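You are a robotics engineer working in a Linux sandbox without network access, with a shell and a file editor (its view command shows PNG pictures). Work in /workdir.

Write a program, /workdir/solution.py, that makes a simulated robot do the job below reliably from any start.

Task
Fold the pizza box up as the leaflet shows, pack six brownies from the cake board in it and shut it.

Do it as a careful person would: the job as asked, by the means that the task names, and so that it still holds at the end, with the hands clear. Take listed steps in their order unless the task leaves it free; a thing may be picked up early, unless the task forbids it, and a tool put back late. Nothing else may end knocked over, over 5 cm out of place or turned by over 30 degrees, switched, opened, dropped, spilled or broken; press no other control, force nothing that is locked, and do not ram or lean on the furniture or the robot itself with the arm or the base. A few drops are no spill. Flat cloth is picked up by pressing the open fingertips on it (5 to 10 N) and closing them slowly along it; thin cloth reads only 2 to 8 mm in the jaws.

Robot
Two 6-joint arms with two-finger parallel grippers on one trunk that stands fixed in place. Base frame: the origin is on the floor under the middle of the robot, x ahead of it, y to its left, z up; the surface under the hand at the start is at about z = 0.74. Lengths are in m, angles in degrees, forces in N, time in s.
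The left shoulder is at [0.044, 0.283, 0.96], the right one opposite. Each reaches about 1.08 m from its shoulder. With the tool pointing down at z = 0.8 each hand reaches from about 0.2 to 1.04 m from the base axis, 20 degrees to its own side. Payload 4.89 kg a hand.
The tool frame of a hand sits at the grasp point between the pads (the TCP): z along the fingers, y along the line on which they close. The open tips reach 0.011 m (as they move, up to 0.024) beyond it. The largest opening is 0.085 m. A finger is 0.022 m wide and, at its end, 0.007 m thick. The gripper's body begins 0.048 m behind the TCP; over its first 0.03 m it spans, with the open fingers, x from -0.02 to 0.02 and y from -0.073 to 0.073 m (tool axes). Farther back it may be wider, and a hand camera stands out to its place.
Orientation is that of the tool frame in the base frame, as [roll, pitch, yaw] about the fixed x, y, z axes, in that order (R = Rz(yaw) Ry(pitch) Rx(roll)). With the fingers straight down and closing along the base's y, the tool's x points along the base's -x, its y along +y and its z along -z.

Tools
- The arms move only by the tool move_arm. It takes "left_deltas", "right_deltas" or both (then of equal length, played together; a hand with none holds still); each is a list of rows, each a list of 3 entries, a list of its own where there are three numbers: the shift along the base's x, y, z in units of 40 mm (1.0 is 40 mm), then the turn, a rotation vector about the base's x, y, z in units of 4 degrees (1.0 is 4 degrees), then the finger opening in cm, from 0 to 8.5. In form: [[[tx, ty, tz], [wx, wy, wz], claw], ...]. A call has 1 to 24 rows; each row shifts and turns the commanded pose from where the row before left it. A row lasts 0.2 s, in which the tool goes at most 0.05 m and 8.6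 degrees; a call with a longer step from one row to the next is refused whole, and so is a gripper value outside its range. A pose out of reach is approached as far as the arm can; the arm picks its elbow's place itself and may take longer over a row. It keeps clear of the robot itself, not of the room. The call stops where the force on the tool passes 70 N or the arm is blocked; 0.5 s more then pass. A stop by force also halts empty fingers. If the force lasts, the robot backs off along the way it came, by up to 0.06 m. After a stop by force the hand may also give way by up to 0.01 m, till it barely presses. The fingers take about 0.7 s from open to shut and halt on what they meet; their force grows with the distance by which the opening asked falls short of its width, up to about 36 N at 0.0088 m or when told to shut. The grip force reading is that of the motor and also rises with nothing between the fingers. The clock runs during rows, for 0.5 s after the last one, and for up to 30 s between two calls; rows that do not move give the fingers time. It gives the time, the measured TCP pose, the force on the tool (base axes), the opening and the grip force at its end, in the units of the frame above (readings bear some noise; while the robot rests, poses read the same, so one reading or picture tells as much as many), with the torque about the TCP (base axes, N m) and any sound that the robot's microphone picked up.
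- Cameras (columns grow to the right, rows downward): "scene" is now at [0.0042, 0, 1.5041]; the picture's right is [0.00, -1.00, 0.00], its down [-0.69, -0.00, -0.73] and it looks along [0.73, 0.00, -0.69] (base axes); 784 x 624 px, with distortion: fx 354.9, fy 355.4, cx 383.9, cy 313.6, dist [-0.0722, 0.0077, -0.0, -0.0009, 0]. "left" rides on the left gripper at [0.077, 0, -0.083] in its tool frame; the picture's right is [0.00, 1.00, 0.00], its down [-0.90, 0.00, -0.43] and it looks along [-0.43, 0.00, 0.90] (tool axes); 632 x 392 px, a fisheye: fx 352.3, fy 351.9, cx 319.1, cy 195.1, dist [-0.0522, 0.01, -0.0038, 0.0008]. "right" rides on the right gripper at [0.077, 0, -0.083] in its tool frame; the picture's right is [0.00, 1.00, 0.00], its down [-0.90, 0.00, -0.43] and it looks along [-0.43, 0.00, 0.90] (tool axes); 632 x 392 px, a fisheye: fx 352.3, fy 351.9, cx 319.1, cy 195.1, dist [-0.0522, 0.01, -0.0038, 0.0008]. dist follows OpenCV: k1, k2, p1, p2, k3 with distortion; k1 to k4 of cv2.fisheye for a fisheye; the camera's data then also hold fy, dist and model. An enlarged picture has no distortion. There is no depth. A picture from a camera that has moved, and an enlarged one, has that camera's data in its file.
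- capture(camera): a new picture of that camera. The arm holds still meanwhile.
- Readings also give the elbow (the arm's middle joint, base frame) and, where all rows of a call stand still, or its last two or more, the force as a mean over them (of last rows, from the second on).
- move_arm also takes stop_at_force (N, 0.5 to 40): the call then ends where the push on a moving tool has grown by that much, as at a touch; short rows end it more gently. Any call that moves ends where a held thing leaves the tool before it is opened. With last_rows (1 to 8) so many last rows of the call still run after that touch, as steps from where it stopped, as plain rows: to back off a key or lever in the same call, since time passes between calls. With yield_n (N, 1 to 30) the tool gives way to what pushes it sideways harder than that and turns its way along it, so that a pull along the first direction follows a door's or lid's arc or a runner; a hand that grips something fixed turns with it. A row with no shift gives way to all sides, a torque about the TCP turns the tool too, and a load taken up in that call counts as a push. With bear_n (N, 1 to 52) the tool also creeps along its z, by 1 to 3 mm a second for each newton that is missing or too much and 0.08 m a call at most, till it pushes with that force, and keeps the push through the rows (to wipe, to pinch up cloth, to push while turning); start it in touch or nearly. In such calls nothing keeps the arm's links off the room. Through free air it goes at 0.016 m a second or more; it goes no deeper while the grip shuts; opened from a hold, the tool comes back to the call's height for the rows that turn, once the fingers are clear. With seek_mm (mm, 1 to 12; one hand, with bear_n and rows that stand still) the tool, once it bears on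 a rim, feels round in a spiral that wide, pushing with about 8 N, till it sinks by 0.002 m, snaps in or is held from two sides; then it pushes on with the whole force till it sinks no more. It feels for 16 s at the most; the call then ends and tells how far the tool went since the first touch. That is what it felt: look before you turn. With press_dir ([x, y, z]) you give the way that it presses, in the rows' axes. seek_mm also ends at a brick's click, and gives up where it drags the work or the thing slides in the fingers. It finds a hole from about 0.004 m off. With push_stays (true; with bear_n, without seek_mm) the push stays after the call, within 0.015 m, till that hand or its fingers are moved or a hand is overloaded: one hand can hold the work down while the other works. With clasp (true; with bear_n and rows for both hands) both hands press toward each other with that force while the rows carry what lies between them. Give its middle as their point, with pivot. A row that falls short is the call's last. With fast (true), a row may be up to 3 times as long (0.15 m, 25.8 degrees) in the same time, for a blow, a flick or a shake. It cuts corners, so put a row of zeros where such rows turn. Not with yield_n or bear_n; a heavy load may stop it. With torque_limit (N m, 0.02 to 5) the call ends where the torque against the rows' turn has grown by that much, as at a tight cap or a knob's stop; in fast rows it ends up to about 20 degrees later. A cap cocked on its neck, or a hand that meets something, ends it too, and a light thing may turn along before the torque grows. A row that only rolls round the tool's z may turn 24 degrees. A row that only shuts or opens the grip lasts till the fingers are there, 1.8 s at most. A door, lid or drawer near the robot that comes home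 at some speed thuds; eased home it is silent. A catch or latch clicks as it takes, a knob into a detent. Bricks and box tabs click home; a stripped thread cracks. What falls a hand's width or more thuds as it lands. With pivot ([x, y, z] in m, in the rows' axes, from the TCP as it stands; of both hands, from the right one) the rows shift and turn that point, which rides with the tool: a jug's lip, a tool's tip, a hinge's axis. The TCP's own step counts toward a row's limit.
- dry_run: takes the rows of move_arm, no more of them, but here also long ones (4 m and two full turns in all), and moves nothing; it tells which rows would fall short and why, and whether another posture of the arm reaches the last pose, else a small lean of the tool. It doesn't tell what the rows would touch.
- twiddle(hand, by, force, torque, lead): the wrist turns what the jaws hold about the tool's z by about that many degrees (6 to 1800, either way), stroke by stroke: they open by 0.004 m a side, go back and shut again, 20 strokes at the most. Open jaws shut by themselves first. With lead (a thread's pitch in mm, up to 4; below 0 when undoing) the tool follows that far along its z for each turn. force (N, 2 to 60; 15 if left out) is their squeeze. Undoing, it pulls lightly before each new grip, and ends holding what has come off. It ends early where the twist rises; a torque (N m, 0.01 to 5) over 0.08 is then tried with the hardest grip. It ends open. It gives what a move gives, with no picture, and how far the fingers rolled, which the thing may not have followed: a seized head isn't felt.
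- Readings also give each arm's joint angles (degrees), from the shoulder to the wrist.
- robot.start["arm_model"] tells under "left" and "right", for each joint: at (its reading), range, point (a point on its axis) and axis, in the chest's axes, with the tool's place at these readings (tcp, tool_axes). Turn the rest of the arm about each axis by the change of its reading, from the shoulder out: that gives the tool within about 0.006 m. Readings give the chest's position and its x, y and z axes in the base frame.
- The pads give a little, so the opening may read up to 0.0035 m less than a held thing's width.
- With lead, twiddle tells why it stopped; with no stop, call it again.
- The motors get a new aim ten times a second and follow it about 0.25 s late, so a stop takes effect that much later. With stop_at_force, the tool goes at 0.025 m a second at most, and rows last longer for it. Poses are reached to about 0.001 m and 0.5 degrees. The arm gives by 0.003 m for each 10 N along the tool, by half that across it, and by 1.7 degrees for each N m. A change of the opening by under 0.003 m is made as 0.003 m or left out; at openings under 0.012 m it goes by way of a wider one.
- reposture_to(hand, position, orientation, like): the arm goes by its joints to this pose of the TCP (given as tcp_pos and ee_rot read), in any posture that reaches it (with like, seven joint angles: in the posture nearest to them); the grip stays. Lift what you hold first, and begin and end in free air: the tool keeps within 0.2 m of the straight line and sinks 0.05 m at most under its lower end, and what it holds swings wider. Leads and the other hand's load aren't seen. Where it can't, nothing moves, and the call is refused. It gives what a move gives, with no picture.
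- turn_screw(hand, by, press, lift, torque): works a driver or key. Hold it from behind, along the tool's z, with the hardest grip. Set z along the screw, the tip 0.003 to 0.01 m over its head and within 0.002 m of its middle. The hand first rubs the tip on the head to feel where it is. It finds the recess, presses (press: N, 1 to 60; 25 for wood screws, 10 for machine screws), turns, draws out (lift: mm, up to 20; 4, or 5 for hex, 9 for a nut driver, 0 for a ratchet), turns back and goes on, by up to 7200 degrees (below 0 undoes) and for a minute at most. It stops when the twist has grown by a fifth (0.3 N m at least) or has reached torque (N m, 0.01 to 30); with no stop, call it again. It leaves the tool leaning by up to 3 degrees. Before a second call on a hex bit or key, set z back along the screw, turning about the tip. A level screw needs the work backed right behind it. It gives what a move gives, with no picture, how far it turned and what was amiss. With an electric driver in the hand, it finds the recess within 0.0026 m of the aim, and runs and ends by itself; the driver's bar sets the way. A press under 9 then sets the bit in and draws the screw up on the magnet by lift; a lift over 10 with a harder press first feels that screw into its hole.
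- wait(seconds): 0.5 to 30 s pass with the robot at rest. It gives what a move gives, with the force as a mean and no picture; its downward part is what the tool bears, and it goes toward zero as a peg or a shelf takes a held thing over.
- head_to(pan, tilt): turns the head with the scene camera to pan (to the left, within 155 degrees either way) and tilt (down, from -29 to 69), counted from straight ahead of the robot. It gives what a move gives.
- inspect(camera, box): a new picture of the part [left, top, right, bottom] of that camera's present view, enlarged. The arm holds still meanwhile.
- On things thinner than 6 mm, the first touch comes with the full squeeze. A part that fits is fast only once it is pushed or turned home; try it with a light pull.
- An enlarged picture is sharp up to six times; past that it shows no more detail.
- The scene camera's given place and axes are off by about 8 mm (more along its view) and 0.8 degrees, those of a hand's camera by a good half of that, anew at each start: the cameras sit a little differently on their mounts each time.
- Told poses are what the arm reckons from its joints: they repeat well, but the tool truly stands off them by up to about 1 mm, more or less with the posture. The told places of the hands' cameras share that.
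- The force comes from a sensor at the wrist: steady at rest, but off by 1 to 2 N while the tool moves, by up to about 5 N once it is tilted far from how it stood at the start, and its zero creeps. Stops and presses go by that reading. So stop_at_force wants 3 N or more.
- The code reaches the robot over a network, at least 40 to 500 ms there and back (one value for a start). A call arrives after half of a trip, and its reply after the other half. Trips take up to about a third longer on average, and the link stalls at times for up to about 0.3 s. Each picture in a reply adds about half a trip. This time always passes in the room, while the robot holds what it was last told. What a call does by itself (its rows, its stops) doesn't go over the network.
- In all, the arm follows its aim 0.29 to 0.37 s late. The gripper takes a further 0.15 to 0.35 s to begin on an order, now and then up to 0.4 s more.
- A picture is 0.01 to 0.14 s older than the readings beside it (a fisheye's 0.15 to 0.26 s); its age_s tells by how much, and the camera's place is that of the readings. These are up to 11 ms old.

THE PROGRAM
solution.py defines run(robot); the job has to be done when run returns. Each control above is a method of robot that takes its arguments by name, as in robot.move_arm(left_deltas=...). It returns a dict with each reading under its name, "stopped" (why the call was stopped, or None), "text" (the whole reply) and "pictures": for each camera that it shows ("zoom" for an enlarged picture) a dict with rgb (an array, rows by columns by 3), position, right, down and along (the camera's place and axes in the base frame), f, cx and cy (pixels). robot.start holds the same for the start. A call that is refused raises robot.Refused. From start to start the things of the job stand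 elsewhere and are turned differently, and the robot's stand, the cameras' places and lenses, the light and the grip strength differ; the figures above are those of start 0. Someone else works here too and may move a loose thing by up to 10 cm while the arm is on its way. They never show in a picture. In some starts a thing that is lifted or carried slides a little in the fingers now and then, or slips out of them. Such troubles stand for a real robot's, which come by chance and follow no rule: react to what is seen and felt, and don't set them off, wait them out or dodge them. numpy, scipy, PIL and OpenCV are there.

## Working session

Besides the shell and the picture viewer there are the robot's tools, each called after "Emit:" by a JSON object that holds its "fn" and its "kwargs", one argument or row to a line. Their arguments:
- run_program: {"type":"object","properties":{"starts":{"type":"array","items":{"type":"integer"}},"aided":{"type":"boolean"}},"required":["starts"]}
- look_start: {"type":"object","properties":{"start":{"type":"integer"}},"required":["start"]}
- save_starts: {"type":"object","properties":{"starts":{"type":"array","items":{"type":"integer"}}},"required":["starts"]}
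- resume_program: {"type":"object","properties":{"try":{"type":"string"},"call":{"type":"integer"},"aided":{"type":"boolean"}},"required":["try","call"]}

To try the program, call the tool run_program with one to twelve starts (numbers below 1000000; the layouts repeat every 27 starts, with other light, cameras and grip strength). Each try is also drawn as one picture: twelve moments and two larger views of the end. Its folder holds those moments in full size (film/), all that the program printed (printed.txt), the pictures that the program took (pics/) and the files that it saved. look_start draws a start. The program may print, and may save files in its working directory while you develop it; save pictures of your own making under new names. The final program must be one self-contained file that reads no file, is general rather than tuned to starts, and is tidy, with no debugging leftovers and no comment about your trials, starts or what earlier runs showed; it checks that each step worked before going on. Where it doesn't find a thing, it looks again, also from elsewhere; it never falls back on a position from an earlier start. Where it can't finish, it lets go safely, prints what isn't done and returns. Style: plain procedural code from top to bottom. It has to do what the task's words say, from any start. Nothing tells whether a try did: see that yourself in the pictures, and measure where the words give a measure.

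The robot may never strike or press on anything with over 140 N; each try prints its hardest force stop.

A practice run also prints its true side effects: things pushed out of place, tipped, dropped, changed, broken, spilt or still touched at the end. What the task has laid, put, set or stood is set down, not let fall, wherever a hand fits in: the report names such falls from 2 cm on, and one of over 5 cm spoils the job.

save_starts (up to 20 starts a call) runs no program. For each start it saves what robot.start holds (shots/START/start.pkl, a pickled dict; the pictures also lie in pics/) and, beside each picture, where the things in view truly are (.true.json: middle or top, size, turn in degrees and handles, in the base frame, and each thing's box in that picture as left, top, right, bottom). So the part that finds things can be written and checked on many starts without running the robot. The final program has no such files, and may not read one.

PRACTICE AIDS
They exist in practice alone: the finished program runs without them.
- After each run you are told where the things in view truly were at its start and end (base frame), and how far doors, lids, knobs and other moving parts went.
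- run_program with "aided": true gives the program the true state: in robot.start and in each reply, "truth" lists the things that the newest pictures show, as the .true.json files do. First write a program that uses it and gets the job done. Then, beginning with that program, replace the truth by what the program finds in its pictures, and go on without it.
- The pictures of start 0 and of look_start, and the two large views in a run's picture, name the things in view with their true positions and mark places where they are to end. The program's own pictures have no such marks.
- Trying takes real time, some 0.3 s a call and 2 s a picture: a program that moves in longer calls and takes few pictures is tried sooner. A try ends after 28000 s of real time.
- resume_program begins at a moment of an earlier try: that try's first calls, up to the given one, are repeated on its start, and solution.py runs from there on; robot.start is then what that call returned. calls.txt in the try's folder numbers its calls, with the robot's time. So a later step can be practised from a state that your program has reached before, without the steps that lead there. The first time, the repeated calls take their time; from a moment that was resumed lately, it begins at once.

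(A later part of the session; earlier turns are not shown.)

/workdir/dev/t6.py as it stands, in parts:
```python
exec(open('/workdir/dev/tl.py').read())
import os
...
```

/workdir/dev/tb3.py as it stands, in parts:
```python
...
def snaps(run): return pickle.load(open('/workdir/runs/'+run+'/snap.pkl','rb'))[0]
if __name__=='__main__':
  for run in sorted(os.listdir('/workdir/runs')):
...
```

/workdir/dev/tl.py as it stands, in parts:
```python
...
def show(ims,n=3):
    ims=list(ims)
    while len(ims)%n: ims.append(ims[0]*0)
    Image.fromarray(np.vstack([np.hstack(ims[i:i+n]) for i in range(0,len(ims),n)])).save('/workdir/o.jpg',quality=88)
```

Emit:
{"fn": "run_program", "kwargs": {
  "starts": [43,27,33,37,38,70],
  "aided": true
}}

```text
start 43: the program ran to its end; ended at 811 s after 472 calls; force stops 0; side effects: none; picture: runs/061_start43/film.png
truly, at the start (base frame, m): pizza box middle [0.794, 0.219, 0.741], turned -14.0 degrees; brownie middle [0.806, -0.036, 0.76], turned -98.0 degrees; pizza box inside top [0.795, 0.22, 0.742], turned -14.0 degrees; brownie middle [0.795, -0.114, 0.76], turned -98.0 degrees; brownie middle [0.885, -0.047, 0.76], turned -94.0 degrees; brownie middle [0.716, -0.103, 0.76], turned -99.0 degrees; brownie middle [0.875, -0.124, 0.76], turned -98.0 degrees; brownie middle [0.727, -0.026, 0.76], turned -94.0 degrees; pizza box left front ear middle [0.649, 0.138, 0.741], turned to -0.0 degrees (shut 90.0, open 0.0); pizza box left side middle [0.675, 0.247, 0.741], turned to -0.0 degrees (shut 90.0, open 0.0); folded teal t-shirt middle [0.835, -0.3, 0.771], turned -89.0 degrees; pizza box left back ear middle [0.701, 0.355, 0.741], turned to 0.0 degrees (shut 90.0, open 0.0); folded teal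 t-shirt middle [0.845, -0.296, 0.75], turned -91.0 degrees; cake board middle [0.801, -0.075, 0.745], turned -98.0 degrees; pizza box front wall middle [0.768, 0.11, 0.741], turned to -0.0 degrees (shut 90.0, open 0.0); pizza box wall top middle [0.761, 0.081, 0.741], turned to -0.0 degrees (shut 90.0, open 0.0)
truly, at the end (base frame, m): pizza box middle [0.759, 0.126, 0.741], turned -1.0 degrees; brownie middle [0.793, 0.181, 0.752], turned -91.0 degrees; pizza box inside top [0.759, 0.128, 0.742], turned -1.0 degrees; brownie middle [0.729, 0.181, 0.752], turned -91.0 degrees; brownie middle [0.792, 0.131, 0.752], turned -91.0 degrees; brownie middle [0.726, 0.134, 0.752], turned -90.0 degrees; brownie middle [0.792, 0.084, 0.752], turned -91.0 degrees; brownie middle [0.727, 0.085, 0.752], turned -91.0 degrees; folded teal t-shirt middle [0.835, -0.3, 0.771], turned -89.0 degrees
truly, parts that move: pizza box left front ear turns from 90 (shut) to 0 (open) degrees: -0 at the start, -74.3 to 157.4 on the way, 89.6 at the end; pizza box left side turns from 90 (shut) to 0 (open) degrees: -0 at the start, -1.8 to 161.1 on the way, 89.3 at the end; pizza box left back ear turns from 90 (shut) to 0 (open) degrees: 0 at the start, -74.2 to 172 on the way, 90 at the end; pizza box front wall turns from 90 (shut) to 0 (open) degrees: -0 at the start, -3.4 to 90.6 on the way, 89.5 at the end; pizza box wall top turns from 90 (shut) to 0 (open) degrees: -0 at the start, -0.1 to 90.7 on the way, 85 at the end; pizza box left lid wing turns from 90 (shut) to 0 (open) degrees: 0 at the start, -0.5 to 109.3 on the way, 88 at the end; pizza box lid turns from 90 (shut) to 0 (open) degrees: 0 at the start, -0.5 to 92.2 on the way, 92.2 at the end; pizza box lid flap turns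 from 90 (shut) to 0 (open) degrees: 0 at the start, 0 to 124.7 on the way, 88.1 at the end
The box is folded, packed with six brownies and shut.

start 27: the program ran to its end; ended at 895 s after 479 calls; force stops 0; side effects: none; picture: runs/061_start27/film.png
truly, at the start (base frame, m): pizza box middle [0.789, 0.133, 0.741], turned -18.0 degrees; brownie middle [0.786, -0.273, 0.76], turned -98.0 degrees; pizza box inside top [0.79, 0.134, 0.742], turned -18.0 degrees; brownie middle [0.795, -0.195, 0.76], turned -97.0 degrees; brownie middle [0.716, -0.185, 0.76], turned -93.0 degrees; brownie middle [0.874, -0.205, 0.76], turned -93.0 degrees; brownie middle [0.706, -0.263, 0.76], turned -99.0 degrees; brownie middle [0.865, -0.282, 0.76], turned -97.0 degrees; folded teal t-shirt middle [0.785, -0.45, 0.771], turned -89.0 degrees; folded teal t-shirt middle [0.795, -0.446, 0.75], turned -91.0 degrees; pizza box left front ear middle [0.638, 0.064, 0.741], turned to -0.0 degrees (shut 90.0, open 0.0); pizza box left side middle [0.672, 0.171, 0.741], turned to 0.0 degrees (shut 90.0, open 0.0); pizza box left back ear middle [0.707, 0.276, 0.741], turned to 0.0 degrees (shut 90.0, open 0.0); pizza box front wall middle [0.754, 0.026, 0.741], turned to -0.0 degrees (shut 90.0, open 0.0); pizza box wall top middle [0.745, -0.002, 0.741], turned to -0.0 degrees (shut 90.0, open 0.0); cake board middle [0.79, -0.234, 0.745], turned -97.0 degrees
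truly, at the end (base frame, m): pizza box middle [0.725, -0.036, 0.741], turned 0.0 degrees; brownie middle [0.758, 0.018, 0.752], turned -90.0 degrees; pizza box inside top [0.725, -0.035, 0.742], turned 0.0 degrees; brownie middle [0.692, 0.018, 0.752], turned -90.0 degrees; brownie middle [0.758, -0.03, 0.752], turned -90.0 degrees; brownie middle [0.691, -0.031, 0.752], turned -90.0 degrees; brownie middle [0.759, -0.077, 0.752], turned -90.0 degrees; brownie middle [0.692, -0.077, 0.752], turned -90.0 degrees; folded teal t-shirt middle [0.785, -0.45, 0.771], turned -89.0 degrees; folded teal t-shirt middle [0.795, -0.446, 0.75], turned -91.0 degrees
truly, parts that move: pizza box left front ear turns from 90 (shut) to 0 (open) degrees: -0 at the start, -74.9 to 157.9 on the way, 89.6 at the end; pizza box left side turns from 90 (shut) to 0 (open) degrees: 0 at the start, -0.1 to 161.4 on the way, 89.5 at the end; pizza box left back ear turns from 90 (shut) to 0 (open) degrees: 0 at the start, -74.9 to 172 on the way, 91 at the end; pizza box front wall turns from 90 (shut) to 0 (open) degrees: -0 at the start, -3.7 to 90.6 on the way, 89.5 at the end; pizza box wall top turns from 90 (shut) to 0 (open) degrees: -0 at the start, -0.1 to 90.8 on the way, 84.4 at the end; pizza box left lid wing turns from 90 (shut) to 0 (open) degrees: 0 at the start, 0 to 108.8 on the way, 88 at the end; pizza box inner wall turns from 90 (shut) to 0 (open) degrees: -0 at the start, -0 to 126.4 on the way, 94.8 at the end; pizza box right front ear turns from 90 (shut) to 0 (open) degrees: -0 at the start, -72.1 to 157.6 on the way, 89.6 at the end
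The box is folded, packed with six brownies and shut.

start 33: the program ran to its end; ended at 815 s after 460 calls; force stops 0; side effects: none; picture: runs/061_start33/film.png
truly, at the start (base frame, m): pizza box middle [0.77, 0.166, 0.741], turned -30.0 degrees; brownie middle [0.804, -0.133, 0.76], turned -87.0 degrees; pizza box inside top [0.771, 0.168, 0.742], turned -30.0 degrees; brownie middle [0.644, -0.132, 0.76], turned -86.0 degrees; brownie middle [0.724, -0.21, 0.76], turned -91.0 degrees; brownie middle [0.804, -0.211, 0.76], turned -90.0 degrees; brownie middle [0.724, -0.132, 0.76], turned -90.0 degrees; brownie middle [0.644, -0.21, 0.76], turned -92.0 degrees; pizza box left side middle [0.663, 0.228, 0.741], turned to 0.0 degrees (shut 90.0, open 0.0); pizza box left back ear middle [0.719, 0.324, 0.741], turned to 0.0 degrees (shut 90.0, open 0.0); folded teal t-shirt middle [0.735, -0.4, 0.771], turned -89.0 degrees; pizza box back wall middle [0.826, 0.264, 0.741], turned to -0.0 degrees (shut 90.0, open 0.0); folded teal t-shirt middle [0.745, -0.396, 0.75], turned -91.0 degrees; cake board middle [0.724, -0.171, 0.745], turned -90.0 degrees; pizza box left front ear middle [0.608, 0.13, 0.741], turned to -0.0 degrees (shut 90.0, open 0.0); pizza box front wall middle [0.714, 0.069, 0.741], turned to -0.0 degrees (shut 90.0, open 0.0)
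truly, at the end (base frame, m): pizza box middle [0.703, 0.013, 0.741], turned -1.0 degrees; brownie middle [0.739, 0.066, 0.752], turned -91.0 degrees; pizza box inside top [0.703, 0.015, 0.742], turned -1.0 degrees; brownie middle [0.674, 0.069, 0.752], turned -89.0 degrees; brownie middle [0.739, 0.018, 0.752], turned -89.0 degrees; brownie middle [0.671, 0.019, 0.752], turned -91.0 degrees; brownie middle [0.735, -0.03, 0.752], turned -91.0 degrees; brownie middle [0.671, -0.027, 0.752], turned -91.0 degrees; folded teal t-shirt middle [0.735, -0.4, 0.771], turned -89.0 degrees; folded teal t-shirt middle [0.745, -0.396, 0.75], turned -91.0 degrees
truly, parts that move: pizza box left side turns from 90 (shut) to 0 (open) degrees: 0 at the start, 0 to 161.7 on the way, 89.4 at the end; pizza box left back ear turns from 90 (shut) to 0 (open) degrees: 0 at the start, -76.8 to 172 on the way, 90.7 at the end; pizza box back wall turns from 90 (shut) to 0 (open) degrees: -0 at the start, -1.1 to 90.5 on the way, 90.4 at the end; pizza box left front ear turns from 90 (shut) to 0 (open) degrees: -0 at the start, -76.8 to 157.4 on the way, 89.6 at the end; pizza box front wall turns from 90 (shut) to 0 (open) degrees: -0 at the start, -3.7 to 90.6 on the way, 89.5 at the end; pizza box left lid wing turns from 90 (shut) to 0 (open) degrees: 0 at the start, 0 to 109 on the way, 88 at the end; pizza box wall top turns from 90 (shut) to 0 (open) degrees: -0 at the start, -0.1 to 91.3 on the way, 85 at the end; pizza box inner wall turns from 90 (shut) to 0 (open) degrees: -0 at the start, -0.6 to 119.6 on the way, 94.2 at the end
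The box is folded, packed with six brownies and shut.

start 37: the program ran to its end; ended at 859 s after 498 calls; force stops 0; side effects: none; picture: runs/061_start37/film.png
truly, at the start (base frame, m): pizza box middle [0.83, 0.274, 0.741], turned -21.0 degrees; brownie middle [0.746, 0.013, 0.76], turned -97.0 degrees; pizza box inside top [0.831, 0.276, 0.742], turned -21.0 degrees; brownie middle [0.667, 0.022, 0.76], turned -93.0 degrees; brownie middle [0.737, -0.064, 0.76], turned -97.0 degrees; brownie middle [0.817, -0.073, 0.76], turned -97.0 degrees; brownie middle [0.826, 0.004, 0.76], turned -93.0 degrees; brownie middle [0.658, -0.055, 0.76], turned -98.0 degrees; pizza box left front ear middle [0.676, 0.213, 0.741], turned to -0.0 degrees (shut 90.0, open 0.0); folded teal t-shirt middle [0.735, -0.25, 0.771], turned -89.0 degrees; folded teal t-shirt middle [0.745, -0.246, 0.75], turned -91.0 degrees; pizza box left side middle [0.716, 0.318, 0.741], turned to 0.0 degrees (shut 90.0, open 0.0); cake board middle [0.742, -0.025, 0.745], turned -96.0 degrees; pizza box wall top middle [0.78, 0.142, 0.741], turned to -0.0 degrees (shut 90.0, open 0.0); pizza box inner wall middle [0.77, 0.115, 0.741], turned to -0.0 degrees (shut 90.0, open 0.0); pizza box front wall middle [0.791, 0.169, 0.741], turned to -0.0 degrees (shut 90.0, open 0.0)
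truly, at the end (base frame, m): pizza box middle [0.703, 0.173, 0.741], turned -1.0 degrees; brownie middle [0.738, 0.228, 0.752], turned -90.0 degrees; pizza box inside top [0.703, 0.174, 0.742], turned -1.0 degrees; brownie middle [0.672, 0.229, 0.752], turned -90.0 degrees; brownie middle [0.738, 0.18, 0.752], turned -91.0 degrees; brownie middle [0.671, 0.179, 0.752], turned -91.0 degrees; brownie middle [0.737, 0.131, 0.752], turned -89.0 degrees; brownie middle [0.671, 0.132, 0.752], turned -90.0 degrees; pizza box left back ear middle [0.636, 0.256, 0.768], turned to 89.7 degrees (shut 90.0, open 0.0); folded teal t-shirt middle [0.735, -0.25, 0.771], turned -89.0 degrees; pizza box back wall middle [0.704, 0.258, 0.768], turned to 90.1 degrees (shut 90.0, open 0.0); folded teal t-shirt middle [0.745, -0.246, 0.75], turned -91.0 degrees
truly, parts that move: pizza box left front ear turns from 90 (shut) to 0 (open) degrees: -0 at the start, -76.3 to 158.4 on the way, 89.6 at the end; pizza box left side turns from 90 (shut) to 0 (open) degrees: 0 at the start, 0 to 161.6 on the way, 89.4 at the end; pizza box wall top turns from 90 (shut) to 0 (open) degrees: -0 at the start, -0 to 91.4 on the way, 85.4 at the end; pizza box inner wall turns from 90 (shut) to 0 (open) degrees: -0 at the start, -0 to 116.7 on the way, 93.8 at the end; pizza box front wall turns from 90 (shut) to 0 (open) degrees: -0 at the start, -3.9 to 90.5 on the way, 89.5 at the end; pizza box left back ear turns from 90 (shut) to 0 (open) degrees: 0 at the start, -76.3 to 171.9 on the way, 89.7 at the end; pizza box left lid wing turns from 90 (shut) to 0 (open) degrees: 0 at the start, 0 to 109.2 on the way, 88 at the end; pizza box right front ear turns from 90 (shut) to 0 (open) degrees: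 -0 at the start, -56.4 to 157.9 on the way, 89.6 at the end
The box is folded, packed with six brownies and shut.

start 38: the program ran to its end; ended at 887 s after 485 calls; force stops 0; side effects: none; picture: runs/061_start38/film.png
truly, at the start (base frame, m): pizza box middle [0.865, 0.185, 0.741], turned 23.0 degrees; brownie middle [0.942, -0.194, 0.76], turned -78.0 degrees; pizza box inside top [0.864, 0.186, 0.742], turned 23.0 degrees; brownie middle [0.847, -0.134, 0.76], turned -78.0 degrees; brownie middle [0.926, -0.118, 0.76], turned -74.0 degrees; brownie middle [0.785, -0.227, 0.76], turned -80.0 degrees; brownie middle [0.769, -0.151, 0.76], turned -74.0 degrees; brownie middle [0.864, -0.211, 0.76], turned -79.0 degrees; pizza box left back ear middle [0.708, 0.239, 0.741], turned to 0.0 degrees (shut 90.0, open 0.0); folded teal t-shirt middle [0.835, -0.4, 0.771], turned -89.0 degrees; pizza box left side middle [0.752, 0.136, 0.741], turned to 0.0 degrees (shut 90.0, open 0.0); pizza box left lid wing middle [0.672, 0.345, 0.741], turned to 0.0 degrees (shut 90.0, open 0.0); folded teal t-shirt middle [0.845, -0.396, 0.75], turned -91.0 degrees; pizza box back wall middle [0.82, 0.288, 0.741], turned to -0.0 degrees (shut 90.0, open 0.0); cake board middle [0.855, -0.172, 0.745], turned -78.0 degrees; pizza box lid middle [0.777, 0.386, 0.741], turned to 0.0 degrees (shut 90.0, open 0.0)
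truly, at the end (base frame, m): pizza box middle [0.775, 0.037, 0.741], turned -2.0 degrees; brownie middle [0.809, 0.09, 0.752], turned -91.0 degrees; pizza box inside top [0.776, 0.038, 0.742], turned -2.0 degrees; brownie middle [0.742, 0.091, 0.752], turned -92.0 degrees; brownie middle [0.806, 0.041, 0.752], turned -92.0 degrees; brownie middle [0.806, -0.007, 0.752], turned -91.0 degrees; brownie middle [0.742, -0.005, 0.752], turned -91.0 degrees; folded teal t-shirt middle [0.835, -0.4, 0.771], turned -89.0 degrees; folded teal t-shirt middle [0.845, -0.396, 0.75], turned -91.0 degrees
truly, parts that move: pizza box left back ear turns from 90 (shut) to 0 (open) degrees: 0 at the start, -73.4 to 172 on the way, 90.7 at the end; pizza box left side turns from 90 (shut) to 0 (open) degrees: 0 at the start, -1.8 to 161 on the way, 89.5 at the end; pizza box left lid wing turns from 90 (shut) to 0 (open) degrees: 0 at the start, -0.3 to 109.8 on the way, 88 at the end; pizza box back wall turns from 90 (shut) to 0 (open) degrees: -0 at the start, -0.8 to 90.5 on the way, 90.2 at the end; pizza box lid turns from 90 (shut) to 0 (open) degrees: 0 at the start, -0.3 to 92.2 on the way, 92.2 at the end; pizza box lid flap turns from 90 (shut) to 0 (open) degrees: 0 at the start, 0 to 124.7 on the way, 88 at the end; pizza box left front ear turns from 90 (shut) to 0 (open) degrees: -0 at the start, -73.4 to 157.6 on the way, 89.6 at the end; pizza box front wall turns from 90 (shut) to 0 (open) degrees: -0 at the start, -3.1 to 90.6 on the way, 89.5 at the end
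The box is folded, packed with six brownies and shut.

start 70: the program ran to its end; ended at 1067 s after 490 calls; force stops 0; side effects: brownie was let fall 3 cm into its place; picture: runs/061_start70/film.png
truly, at the start (base frame, m): pizza box middle [0.794, 0.219, 0.741], turned -14.0 degrees; brownie middle [0.806, -0.036, 0.76], turned -98.0 degrees; pizza box inside top [0.795, 0.22, 0.742], turned -14.0 degrees; brownie middle [0.795, -0.114, 0.76], turned -98.0 degrees; brownie middle [0.885, -0.047, 0.76], turned -94.0 degrees; brownie middle [0.716, -0.103, 0.76], turned -99.0 degrees; brownie middle [0.875, -0.124, 0.76], turned -98.0 degrees; brownie middle [0.727, -0.026, 0.76], turned -94.0 degrees; pizza box left back ear middle [0.701, 0.355, 0.741], turned to 0.0 degrees (shut 90.0, open 0.0); pizza box left lid wing middle [0.737, 0.462, 0.741], turned to 0.0 degrees (shut 90.0, open 0.0); pizza box left side middle [0.675, 0.247, 0.741], turned to -0.0 degrees (shut 90.0, open 0.0); pizza box back wall middle [0.82, 0.327, 0.741], turned to -0.0 degrees (shut 90.0, open 0.0); pizza box lid middle [0.846, 0.432, 0.741], turned to 0.0 degrees (shut 90.0, open 0.0); pizza box left front ear middle [0.649, 0.138, 0.741], turned to -0.0 degrees (shut 90.0, open 0.0); cake board middle [0.801, -0.075, 0.745], turned -98.0 degrees; pizza box lid flap middle [0.87, 0.532, 0.741], turned to 0.0 degrees (shut 90.0, open 0.0)
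truly, at the end (base frame, m): pizza box middle [0.757, 0.13, 0.741], turned 0.0 degrees; brownie middle [0.79, 0.183, 0.752], turned -90.0 degrees; pizza box inside top [0.757, 0.131, 0.742], turned 0.0 degrees; brownie middle [0.725, 0.182, 0.752], turned -90.0 degrees; brownie middle [0.789, 0.134, 0.752], turned -90.0 degrees; brownie middle [0.722, 0.134, 0.752], turned -90.0 degrees; brownie middle [0.759, 0.018, 0.756], turned -91.0 degrees; brownie middle [0.717, -0.103, 0.76], turned -99.0 degrees; pizza box lid flap middle [0.757, 0.421, 0.832], turned to 64.4 degrees (shut 90.0, open 0.0); pizza box left lid wing middle [0.653, 0.34, 0.799], turned to 55.3 degrees (shut 90.0, open 0.0); pizza box lid middle [0.757, 0.342, 0.782], turned to 4.9 degrees (shut 90.0, open 0.0); folded teal t-shirt middle [0.835, -0.3, 0.771], turned -89.0 degrees
truly, parts that move: pizza box left back ear turns from 90 (shut) to 0 (open) degrees: 0 at the start, -77 to 172 on the way, 92.2 at the end; pizza box left lid wing turns from 90 (shut) to 0 (open) degrees: 0 at the start, -0.2 to 109.6 on the way, 55.3 at the end; pizza box left side turns from 90 (shut) to 0 (open) degrees: -0 at the start, -2.6 to 161.8 on the way, 89.3 at the end; pizza box back wall turns from 90 (shut) to 0 (open) degrees: -0 at the start, -1.9 to 14.7 on the way, 14.7 at the end; pizza box lid turns from 90 (shut) to 0 (open) degrees: 0 at the start, -0.3 to 21.5 on the way, 4.9 at the end; pizza box left front ear turns from 90 (shut) to 0 (open) degrees: -0 at the start, -76.7 to 156.7 on the way, 89.6 at the end; pizza box lid flap turns from 90 (shut) to 0 (open) degrees: 0 at the start, 0 to 125.2 on the way, 64.4 at the end; pizza box front wall turns from 90 (shut) to 0 (open) degrees: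 -0 at the start, -3.4 to 90.6 on the way, 89.5 at the end
Stopped because the fingers do not fit over a brownie. Not done: packing the brownies, tucking in the wings, shutting the lid.
```

```bash
cd /workdir && W=200 ./g 061 '^FAIL|NOMATCH|Error' && grep -n -E "^STEP 2[0-9]|^STEP 19" runs/061_start70/log.txt | cut -c1-150
```

```text
== runs/061_start27
== runs/061_start33
== runs/061_start37
== runs/061_start38
== runs/061_start43
== runs/061_start70
FAIL 22 pack_brownie ((0.033, 0.006, -0.006),) 0 call 363 a brownie slipped from the fingers | iw=95 wt=84 box(-0.8 2.4 -0.3)
FAIL 24 pack_brownie ((0.033, -0.043, -0.047),) 0 call 449 a brownie is not in its place | llw=55 l=5 lf=64 wt=84 box(-0.7 2.5 -0.3)
FAIL 24 pack_brownie ((0.033, -0.043, -0.047),) 1 call 462 the fingers do not fit over a brownie | iw=95 wt=84 box(-0.8 2.5 -0.3)
FAIL 24 pack_brownie ((0.033, -0.043, -0.047),) 2 call 474 the fingers do not fit over a brownie | iw=95 wt=84 box(-0.8 2.6 -0.3)
FAIL 24 pack_brownie ((0.033, -0.043, -0.047),) 3 call 488 the fingers do not fit over a brownie | iw=95 wt=84 box(-0.7 2.5 -0.3)
288:STEP 19 bring_tray () call 281 t659 (0.758 0.125 0.0) box(-2.0 -0.0 0.0) iw=95 wt=84
315:STEP 20 pack_brownie ((0.033, 0.054, 0.045),) call 313 t714 (0.757 0.123 0.3) box(-0.8 2.4 -0.3) llw=55 l=5 lf=64 wt=84
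340:STEP 21 pack_brownie ((-0.033, 0.054, 0.045),) call 340 t765 (0.757 0.123 0.3) box(-0.8 2.4 -0.3) llw=55 l=5 lf=64 wt=84
385:STEP 22 pack_brownie ((0.033, 0.006, -0.006),) call 395 t869 (0.757 0.123 0.3) box(-0.8 2.4 -0.3) llw=55 l=5 lf=64 wt=84
410:STEP 23 pack_brownie ((-0.033, 0.006, -0.006),) call 422 t918 (0.757 0.123 0.3) box(-0.8 2.3 -0.3) llw=55 l=5 lf=64 wt=84
480:STEP 24 pack_brownie ((0.033, -0.043, -0.047),) call 490 t1066 (0.758 0.128 0.3) box(-0.7 2.5 -0.3) llw=55 l=5 lf=64
```

View /workdir/runs/061_start70/film.png

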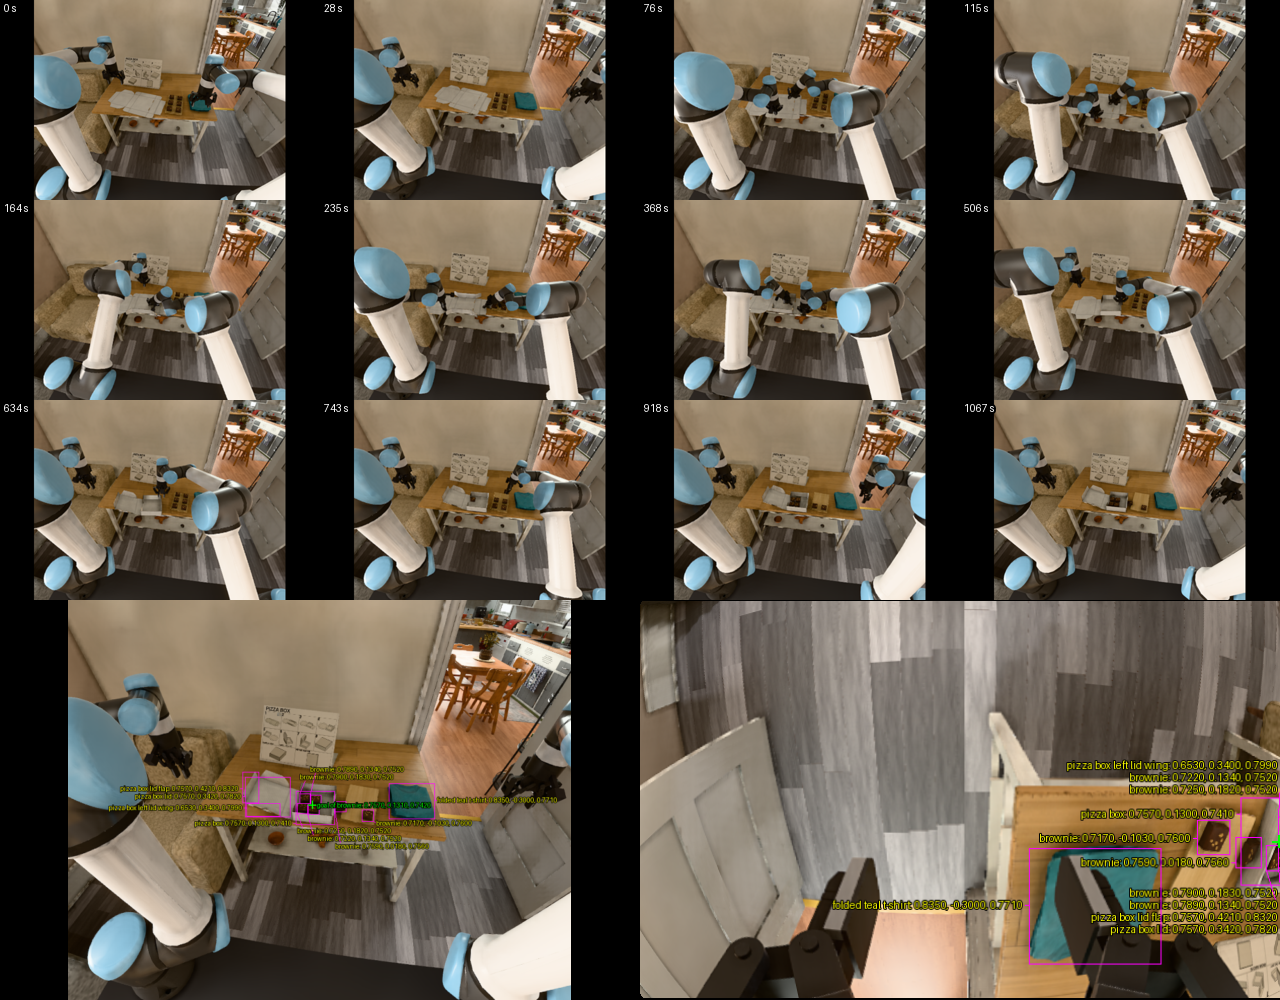

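```bash
cd /workdir && sed -n '341,385p;411,470p' runs/061_start70/log.txt | sed -E 's/ +/ /g; s/\[ /[/g; s/ \]/]/g; s/(llw|iw|wt|lf|l|rlw)=[-0-9]+ ?//g; s/box\([^)]*\)//' | cut -c1-190
```

```text
 m 341 pack_brownie:1243/survey r[-97.6 -468.2 217.3] F[0.5 0.3 0.5] w64.0 
 LOOK 342 pack_brownie:1243/survey ok  q362 back=15 lid=5 q364 back=15 lid=4 | true 
 BR 343 pack_brownie:1243/survey 0.14 [([-31, 55, 2], 1), ([33, 56, 2], 1)]
 BR 344 pack_brownie:1243/survey 0.19 [([49, -161, 10], -7), ([38, -238, 10], -11), ([-41, -226, 10], -11), ([-31, -150, 10], -5)]
 m 345 pack_brownie:1249/pick_up r[49.7 -166.4 133.1] F[0.6 -0.1 0.9] w64.0 
 BR 346 pack_brownie:1249/pick_up 0.15 [([49, -161, 10], -7), ([38, -238, 10], -11), ([-40, -226, 10], -9), ([-30, -150, 10], -3)]
 m 347 pack_brownie:1249/pick_up r[49.8 -165.5 63.4] F[0.5 -0.5 1.4] w64.0 
 m 348 pack_brownie:1249/pick_up r[49.5 -165.5 32.7] F[0.5 -0.4 1.4] w64.0 
 m 349 pack_brownie:1249/pick_up r[49.5 -165.6 33.8] F[-0. -0.3 3.3] w49.1 
 m 350 pack_brownie:1249/pick_up r[49.6 -165.9 34.7] F[-0.2 -0.8 6.2] w42.8 
 HOLD pack_brownie:1249/pick_up [1.7, 1.9, 1.9, 1.5] 0.0428
 m 355 pack_brownie:1251/carry r[49.4 -166.2 87.2] F[0.3 0.1 0.8] w43.7 STOP 4 (right hand): the held thing left the tool; the comma 
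 HOLD pack_brownie:1251/carry [0.0, 0.2, 0.0, 0.1] 0.0437
 HOLD pack_brownie:1258 [0.0, 0.0, 0.0, 0.2] 0.0437
FAIL 22 pack_brownie ((0.033, 0.006, -0.006),) 0 call 363 a brownie slipped from the fingers | 
 m 364 clear_hands:1368/jaws r[49.5 -166.2 87.2] F[0.3 -0. 0.7] w49.6 
 m 365 clear_hands:1370/rise r[49. -166.4 219.6] F[0.5 -0. 0.2] w49.6 
 m 366 clear_hands:1373/park l[-204.3 428.4 310.5] F[-0. -0.3 0.2] w30.0 r[-210.7 -621.2 309.8] F[0.5 0.5 0.1] w49.6 
 LOOK 367 recover:1378/look_round ok  q348 back=15 lid=5 | true 
 LOOK 368 recover:1378/look_round ok  q371 back=15 lid=5 q371 back=15 lid=4 | true 
 m 369 pack_brownie:1243/survey r[-99. -468.5 219.6] F[0.7 -0.1 0.6] w63.6 
 LOOK 370 pack_brownie:1243/survey ok  q365 back=15 lid=5 q366 back=15 lid=4 | true 
 BR 371 pack_brownie:1243/survey 0.14 [([-31, 55, 2], 1), ([33, 56, 2], 1)]
 BR 372 pack_brownie:1243/survey 0.19 [([49, -160, 10], -7), ([37, -238, 10], -11), ([-42, -226, 10], -11), ([-31, -150, 10], -3)]
 m 373 pack_brownie:1249/pick_up r[48.2 -165.7 135.1] F[0.1 -0.1 0.9] w63.6 
 BR 374 pack_brownie:1249/pick_up 0.15 [([49, -160, 10], -7), ([37, -238, 10], -11), ([-30, -150, 10], -3), ([-41, -226, 10], -9)]
 m 375 pack_brownie:1249/pick_up r[47.6 -165.9 65.3] F[0.4 0.3 1.1] w63.6 
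 m 376 pack_brownie:1249/pick_up r[47.9 -165. 34.7] F[0.1 -0.2 0.8] w63.6 
 m 377 pack_brownie:1249/pick_up r[47.9 -165. 34.7] F[0.3 -0.1 1.1] w48.7 
 m 378 pack_brownie:1249/pick_up r[47.8 -165. 35.1] F[-0.4 -0.2 1.9] w42.4 
 HOLD pack_brownie:1249/pick_up [1.2, 0.8, 1.7, 0.6] 0.0424
 m 383 pack_brownie:1251/carry r[47.7 -165.1 89.] F[0.1 -0.4 -0.1] w42.4 
 m 384 pack_brownie:1252/carry r[31.9 -10.5 88.5] F[0.2 -0.2 0.2] w42.4 rbe=92 
 LOOK 385 pack_brownie:1253/look ok  q355 back=15 lid=5 q354 back=15 lid=4 | true rbe=92 
 m 386 pack_brownie:1255/carry r[32.2 -10.6 88.9] F[0.6 -0.7 -0.1] w42.4 rbe=92 
 m 387 pack_brownie:1256/carry r[32.6 -10.7 32.2] F[-0.1 -0.2 0.4] w42.4 bw=15 rbe=92 
 m 388 pack_brownie:1263/carry r[32.5 1.4 29.1] F[0.1 -0.3 0.1] w42.4 bw=15 rbe=92 
 m 389 pack_brownie:1264/set_down r[32.6 1.6 27.5] F[0.5 -0.5 1.5] w42.4 bw=15 rbe=92 
 m 390 pack_brownie:1264/set_down r[32.4 1.6 26.7] F[-0.1 -0.4 0.9] w50.4 bw=15 rbe=92 
 m 391 pack_brownie:1265/survey r[32.2 1.3 138.5] F[-0. -0.3 0.4] w50.4 rbe=92 
 m 392 pack_brownie:1265/survey r[-100.5 -468.3 219.3] F[0.9 -0. 0.2] w64.5 
 LOOK 393 pack_brownie:1265/survey ok  q366 back=15 lid=5 q369 back=15 lid=4 | true 
 BR 394 pack_brownie:1265/survey 0.14 [([-31, 55, 2], 1), ([33, 56, 2], 5), ([32, 7, 2], 1)]
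 BR 395 pack_brownie:1265/survey 0.19 [([37, -238, 10], -11), ([-31, -150, 10], -5), ([-42, -226, 10], -11)]
STEP 22 pack_brownie ((0.033, 0.006, -0.006),) call 395 t869 (0.757 0.123 0.3)  
 m 423 pack_brownie:1243/survey r[-101.1 -468. 219.] F[0.9 0.1 -0.1] w64.0 
 LOOK 424 pack_brownie:1243/survey ok  q364 back=15 lid=5 q367 back=15 lid=4 | true 
 BR 425 pack_brownie:1243/survey 0.14 [([-31, 54, 2], -1), ([34, 56, 2], 5), ([32, 7, 2], -1), ([-33, 6, 2], 1)]
 BR 426 pack_brownie:1243/survey 0.19 [([-31, -150, 10], -3), ([-41, -227, 10], -11)]
 m 427 pack_brownie:1249/pick_up r[-32.1 -150. 132.9] F[1. 0.2 0.5] w64.0 
 BR 428 pack_brownie:1249/pick_up 0.15 [([-30, -150, 10], -3), ([-40, -228, 10], -11)]
 m 429 pack_brownie:1249/pick_up r[-31.3 -150. 62.9] F[0.7 0.1 0.5] w64.0 
 m 430 pack_brownie:1249/pick_up r[-31.5 -150.2 31.8] F[1.3 0.1 0.4] w64.0 
 m 431 pack_brownie:1249/pick_up r[-31.5 -150.2 31.9] F[1.4 -0. 0.5] w48.7 
 m 432 pack_brownie:1249/pick_up r[-31.5 -150. 33.] F[0.4 0.6 2.8] w42.8 
 HOLD pack_brownie:1249/pick_up [1.6, 1.1, 1.9, 2.1] 0.0428
 m 437 pack_brownie:1251/carry r[-31.4 -149.4 86.5] F[1.1 0.4 -0.2] w42.0 
 m 438 pack_brownie:1252/carry r[31.6 -46.5 87.3] F[0.7 0.2 -0.1] w41.6 rbe=92 
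 LOOK 439 pack_brownie:1253/look ok  q296 back=15 lid=5 q299 back=15 lid=5 | true rbe=92 
 m 440 pack_brownie:1255/carry r[31.5 -47.3 85.8] F[1.1 -0. 0.5] w41.6 rbe=92 
 m 441 pack_brownie:1256/carry r[31.6 -46.7 30.] F[0.8 0.2 0.4] w41.6 rbe=92 
 m 442 pack_brownie:1263/carry r[31.7 -43. 26.7] F[1. 0.1 0.3] w41.6 rbe=92 
 m 443 pack_brownie:1264/set_down r[31.7 -43.1 25.7] F[0.5 -0.1 1.3] w41.6 STOP 1 (right hand): the force on the tool changed by as muc rbe=92 
 m 444 pack_brownie:1264/set_down r[31.7 -43.1 25.7] F[0.5 -0. 0.8] w50.4 rbe=92 
 m 445 pack_brownie:1265/survey r[31.9 -42.9 140.] F[1. 0.3 0.] w50.4 rbe=92 
 m 446 pack_brownie:1265/survey r[-99.4 -473.4 220.5] F[1. 0.8 0.3] w64.5 
 LOOK 447 pack_brownie:1265/survey ok  q315 back=15 lid=5 q317 back=15 lid=5 | true 
 BR 448 pack_brownie:1265/survey 0.14 [([-30, 53, 2], 1), ([33, 55, 2], 5), ([31, 6, 2], 1), ([-33, 5, 2], 3)]
 BR 449 pack_brownie:1265/survey 0.19 [([-42, -231, 10], -11), ([-10, -111, 10], -5)]
FAIL 24 pack_brownie ((0.033, -0.043, -0.047),) 0 call 449 a brownie is not in its place | 
 m 450 clear_hands:1373/park l[-205.3 423.7 310.6] F[0.2 -0.8 0.7] w30.0 r[-210.3 -625.5 310.3] F[0.9 0.4 0.7] w64.5 
 LOOK 451 recover:1378/look_round ok  q294 back=15 lid=5 | true 
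 LOOK 452 recover:1378/look_round ok  q311 back=15 lid=5 q317 back=15 lid=5 | true 
 m 453 pack_brownie:1243/survey r[-100.1 -472.4 220.1] F[1.6 0.3 0.6] w64.5 
 LOOK 454 pack_brownie:1243/survey ok  q313 back=15 lid=5 q319 back=15 lid=4 | true 
 BR 455 pack_brownie:1243/survey 0.14 [([-30, 53, 2], 1), ([33, 55, 2], 5), ([31, 6, 2], 1), ([-33, 5, 2], 3)]
 BR 456 pack_brownie:1243/survey 0.19 [([-43, -231, 10], -11), ([-10, -110, 10], -5)]
 m 457 pack_brownie:1249/pick_up r[-9.1 -110. 133.] F[0.8 0.3 0.7] w64.5 
 BR 458 pack_brownie:1249/pick_up 0.15 [([32, 17, 2], 1), ([-28, 17, 2], 1), ([-42, -231, 10], -9), ([-29, -109, 10], -5)]
 m 459 pack_brownie:1249/pick_up r[-27.6 -109.1 133.3] F[1.4 0.1 0.5] w64.5 
 BR 460 pack_brownie:1249/pick_up 0.15 [([32, 18, 2], 1), ([-28, 18, 2], 1), ([-42, -231, 10], -9), ([-29, -109, 10], -5)]
 m 461 pack_brownie:1249/pick_up r[-27.3 -109.1 64.2] F[0.8 0.6 0.6] w64.5 
 m 462 pack_brownie:1249/pick_up r[-27.2 -108.8 48.] F[1. 0.6 0.7] w64.5 STOP 6 (right hand): the force on the tool changed by as muc 
FAIL 24 pack_brownie ((0.033, -0.043, -0.047),) 1 call 462 the fingers do not fit over a brownie | 
 m 463 clear_hands:1370/rise r[-27.6 -109.1 221.] F[0.4 0.6 0.1] w64.5 
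 m 464 clear_hands:1373/park l[-205.1 423.2 310.7] F[0.2 -0.5 0.6] w30.0 r[-211. -626.2 310.1] F[0.7 0.4 0.1] w64.5 
 LOOK 465 recover:1378/look_round ok  q290 back=15 lid=5 | true 
 LOOK 466 recover:1378/look_round ok  q306 back=15 lid=5 q317 back=15 lid=5 | true 
 m 467 pack_brownie:1243/survey r[-99.4 -473. 220.3] F[0.3 0.3 0.6] w64.5 
 LOOK 468 pack_brownie:1243/survey ok  q311 back=15 lid=5 q311 back=15 lid=5 | true 
 BR 469 pack_brownie:1243/survey 0.14 [([-31, 53, 2], 1), ([33, 55, 2], 5), ([31, 6, 2], 1), ([-33, 5, 2], 5)]
 BR 470 pack_brownie:1243/survey 0.19 [([-42, -231, 10], -11), ([-29, -109, 10], -5)]
 m 471 pack_brownie:1249/pick_up r[-28. -110. 133.7] F[1.1 0.4 0.4] w64.5 
 BR 472 pack_brownie:1249/pick_up 0.15 [([32, 18, 2], 1), ([-29, 18, 2], 1), ([-41, -231, 10], -9), ([-29, -109, 10], -5)]
 m 473 pack_brownie:1249/pick_up r[-27.2 -109.8 63.6] F[0.5 0.4 0.8] w64.5 
 m 474 pack_brownie:1249/pick_up r[-27.2 -109.5 48.7] F[1.1 0.4 0.8] w64.5 STOP 6 (right hand): the force on the tool changed by as muc 
FAIL 24 pack_brownie ((0.033, -0.043, -0.047),) 2 call 474 the fingers do not fit over a brownie | 
 m 475 clear_hands:1370/rise r[-27.7 -109.5 220.8] F[0.6 0.4 0.3] w64.5 
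 m 476 clear_hands:1373/park l[-205.4 423.4 310.7] F[0.4 -0.6 0.6] w30.0 r[-210.5 -627.1 310.1] F[1.1 0.4 -0.1] w64.5 
 LOOK 477 recover:1378/look_round ok  q284 back=15 lid=5 | true 
 LOOK 478 recover:1378/look_round ok  q306 back=15 lid=5 q313 back=15 lid=5 | true 
 m 479 pack_brownie:1243/survey r[-99.7 -473.6 219.9] F[0.8 0.9 1.] w64.5 
 LOOK 480 pack_brownie:1243/survey ok  q308 back=15 lid=5 q309 back=15 lid=5 | true 
 BR 481 pack_brownie:1243/survey 0.14 [([-30, 53, 2], 1), ([33, 55, 2], 5), ([31, 6, 2], 1), ([-33, 5, 2], 3)]
 BR 482 pack_brownie:1243/survey 0.19 [([-42, -231, 10], -11), ([-10, -111, 10], -5)]
```

```bash
cd /workdir && cat dev/tl.py && ls runs/061_start70/pics | tail -42 | tr '\n' ' '
```

```text
"""offline access to the fits of a run"""
import pickle,glob,sys,json
sys.path.insert(0,'/workdir/dev')
from cam import load
from PIL import Image
for f in ('a_model','b_vision'): exec(open('/workdir/src/%s.py'%f).read())
np.set_printoptions(precision=2,suppress=True,linewidth=170)
def looks(run):
    d='/workdir/runs/'+run
    L=pickle.load(open(d+'/snap.pkl','rb'))[1]
    Z=sorted(glob.glob(d+'/pics/*_zoom.png'),key=lambda f:int(f.split('/')[-1].split('_')[0]))
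    calls=[int(l.split()[0]) for l in open(d+'/calls.txt') if 'inspect' in l]
    return [(l,Z[calls.index(l[0])]) for l in L if l[0] in calls]
def overlay(pic,st,w=520):
    im=pic['rgb'].copy(); fr=panel_frames(st)
    found,_=find_edges(pic,st,0.002)
    for n,(t,s) in fr.items():
        uv=project(pic,st,np.array([(x,y,0) for x,y in PANELS[n][3]])@t.T+s); cv2.polylines(im,[np.round(uv).astype(np.int32)],True,(0,0,255),1)
    for n,e in found.items():
        for p in project(pic,st,e[0]@fr[n][0].T+fr[n][1]): cv2.circle(im,tuple(np.round(p).astype(int)),2,(0,255,0),-1)
    return cv2.resize(im,(w,int(w*0.8)),interpolation=cv2.INTER_AREA)
def show(ims,n=3):
    ims=list(ims)
    while len(ims)%n: ims.append(ims[0]*0)
    Image.fromarray(np.vstack([np.hstack(ims[i:i+n]) for i in range(0,len(ims),n)])).save('/workdir/o.jpg',quality=88)
506_zoom.json 506_zoom.png 508_zoom.json 508_zoom.png 509_zoom.json 509_zoom.png 511_zoom.json 511_zoom.png 512_zoom.json 512_zoom.png 513_zoom.json 513_zoom.png 515_zoom.json 515_zoom.png 517_zoom.json 517_zoom.png 522_zoom.json 522_zoom.png 523_zoom.json 523_zoom.png 525_zoom.json 525_zoom.png 526_zoom.json 526_zoom.png 527_zoom.json 527_zoom.png 530_zoom.json 530_zoom.png 535_zoom.json 535_zoom.png 536_zoom.json 536_zoom.png 538_zoom.json 538_zoom.png 539_zoom.json 539_zoom.png 540_zoom.json 540_zoom.png 542_zoom.json 542_zoom.png 544_zoom.json 544_zoom.png 
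```

```bash
cd /workdir && cat > dev/t3.py <<'E'
import sys
exec(open('/workdir/dev/tl.py').read())
def zoom_at(run,call):
    d='/workdir/runs/'+run
    Z=sorted(glob.glob(d+'/pics/*_zoom.png'),key=lambda f:int(f.split('/')[-1].split('_')[0]))
    calls=[int(l.split()[0]) for l in open(d+'/calls.txt') if 'inspect' in l]
    return Z[calls.index(call)]
if __name__=='__main__':
    show([cv2.resize(np.array(Image.open(zoom_at(sys.argv[1],int(c))).convert('RGB')),(700,560)) for c in sys.argv[2:]],2)
E
python3 dev/t3.py 061_start70 439 448 456 458; sed -n '436,439p' runs/061_start70/calls.txt | cut -c1-200
```

```text
436 946.5 s wait
437 949.0 s move_arm
438 951.2 s move_arm
439 951.6 s inspect
```

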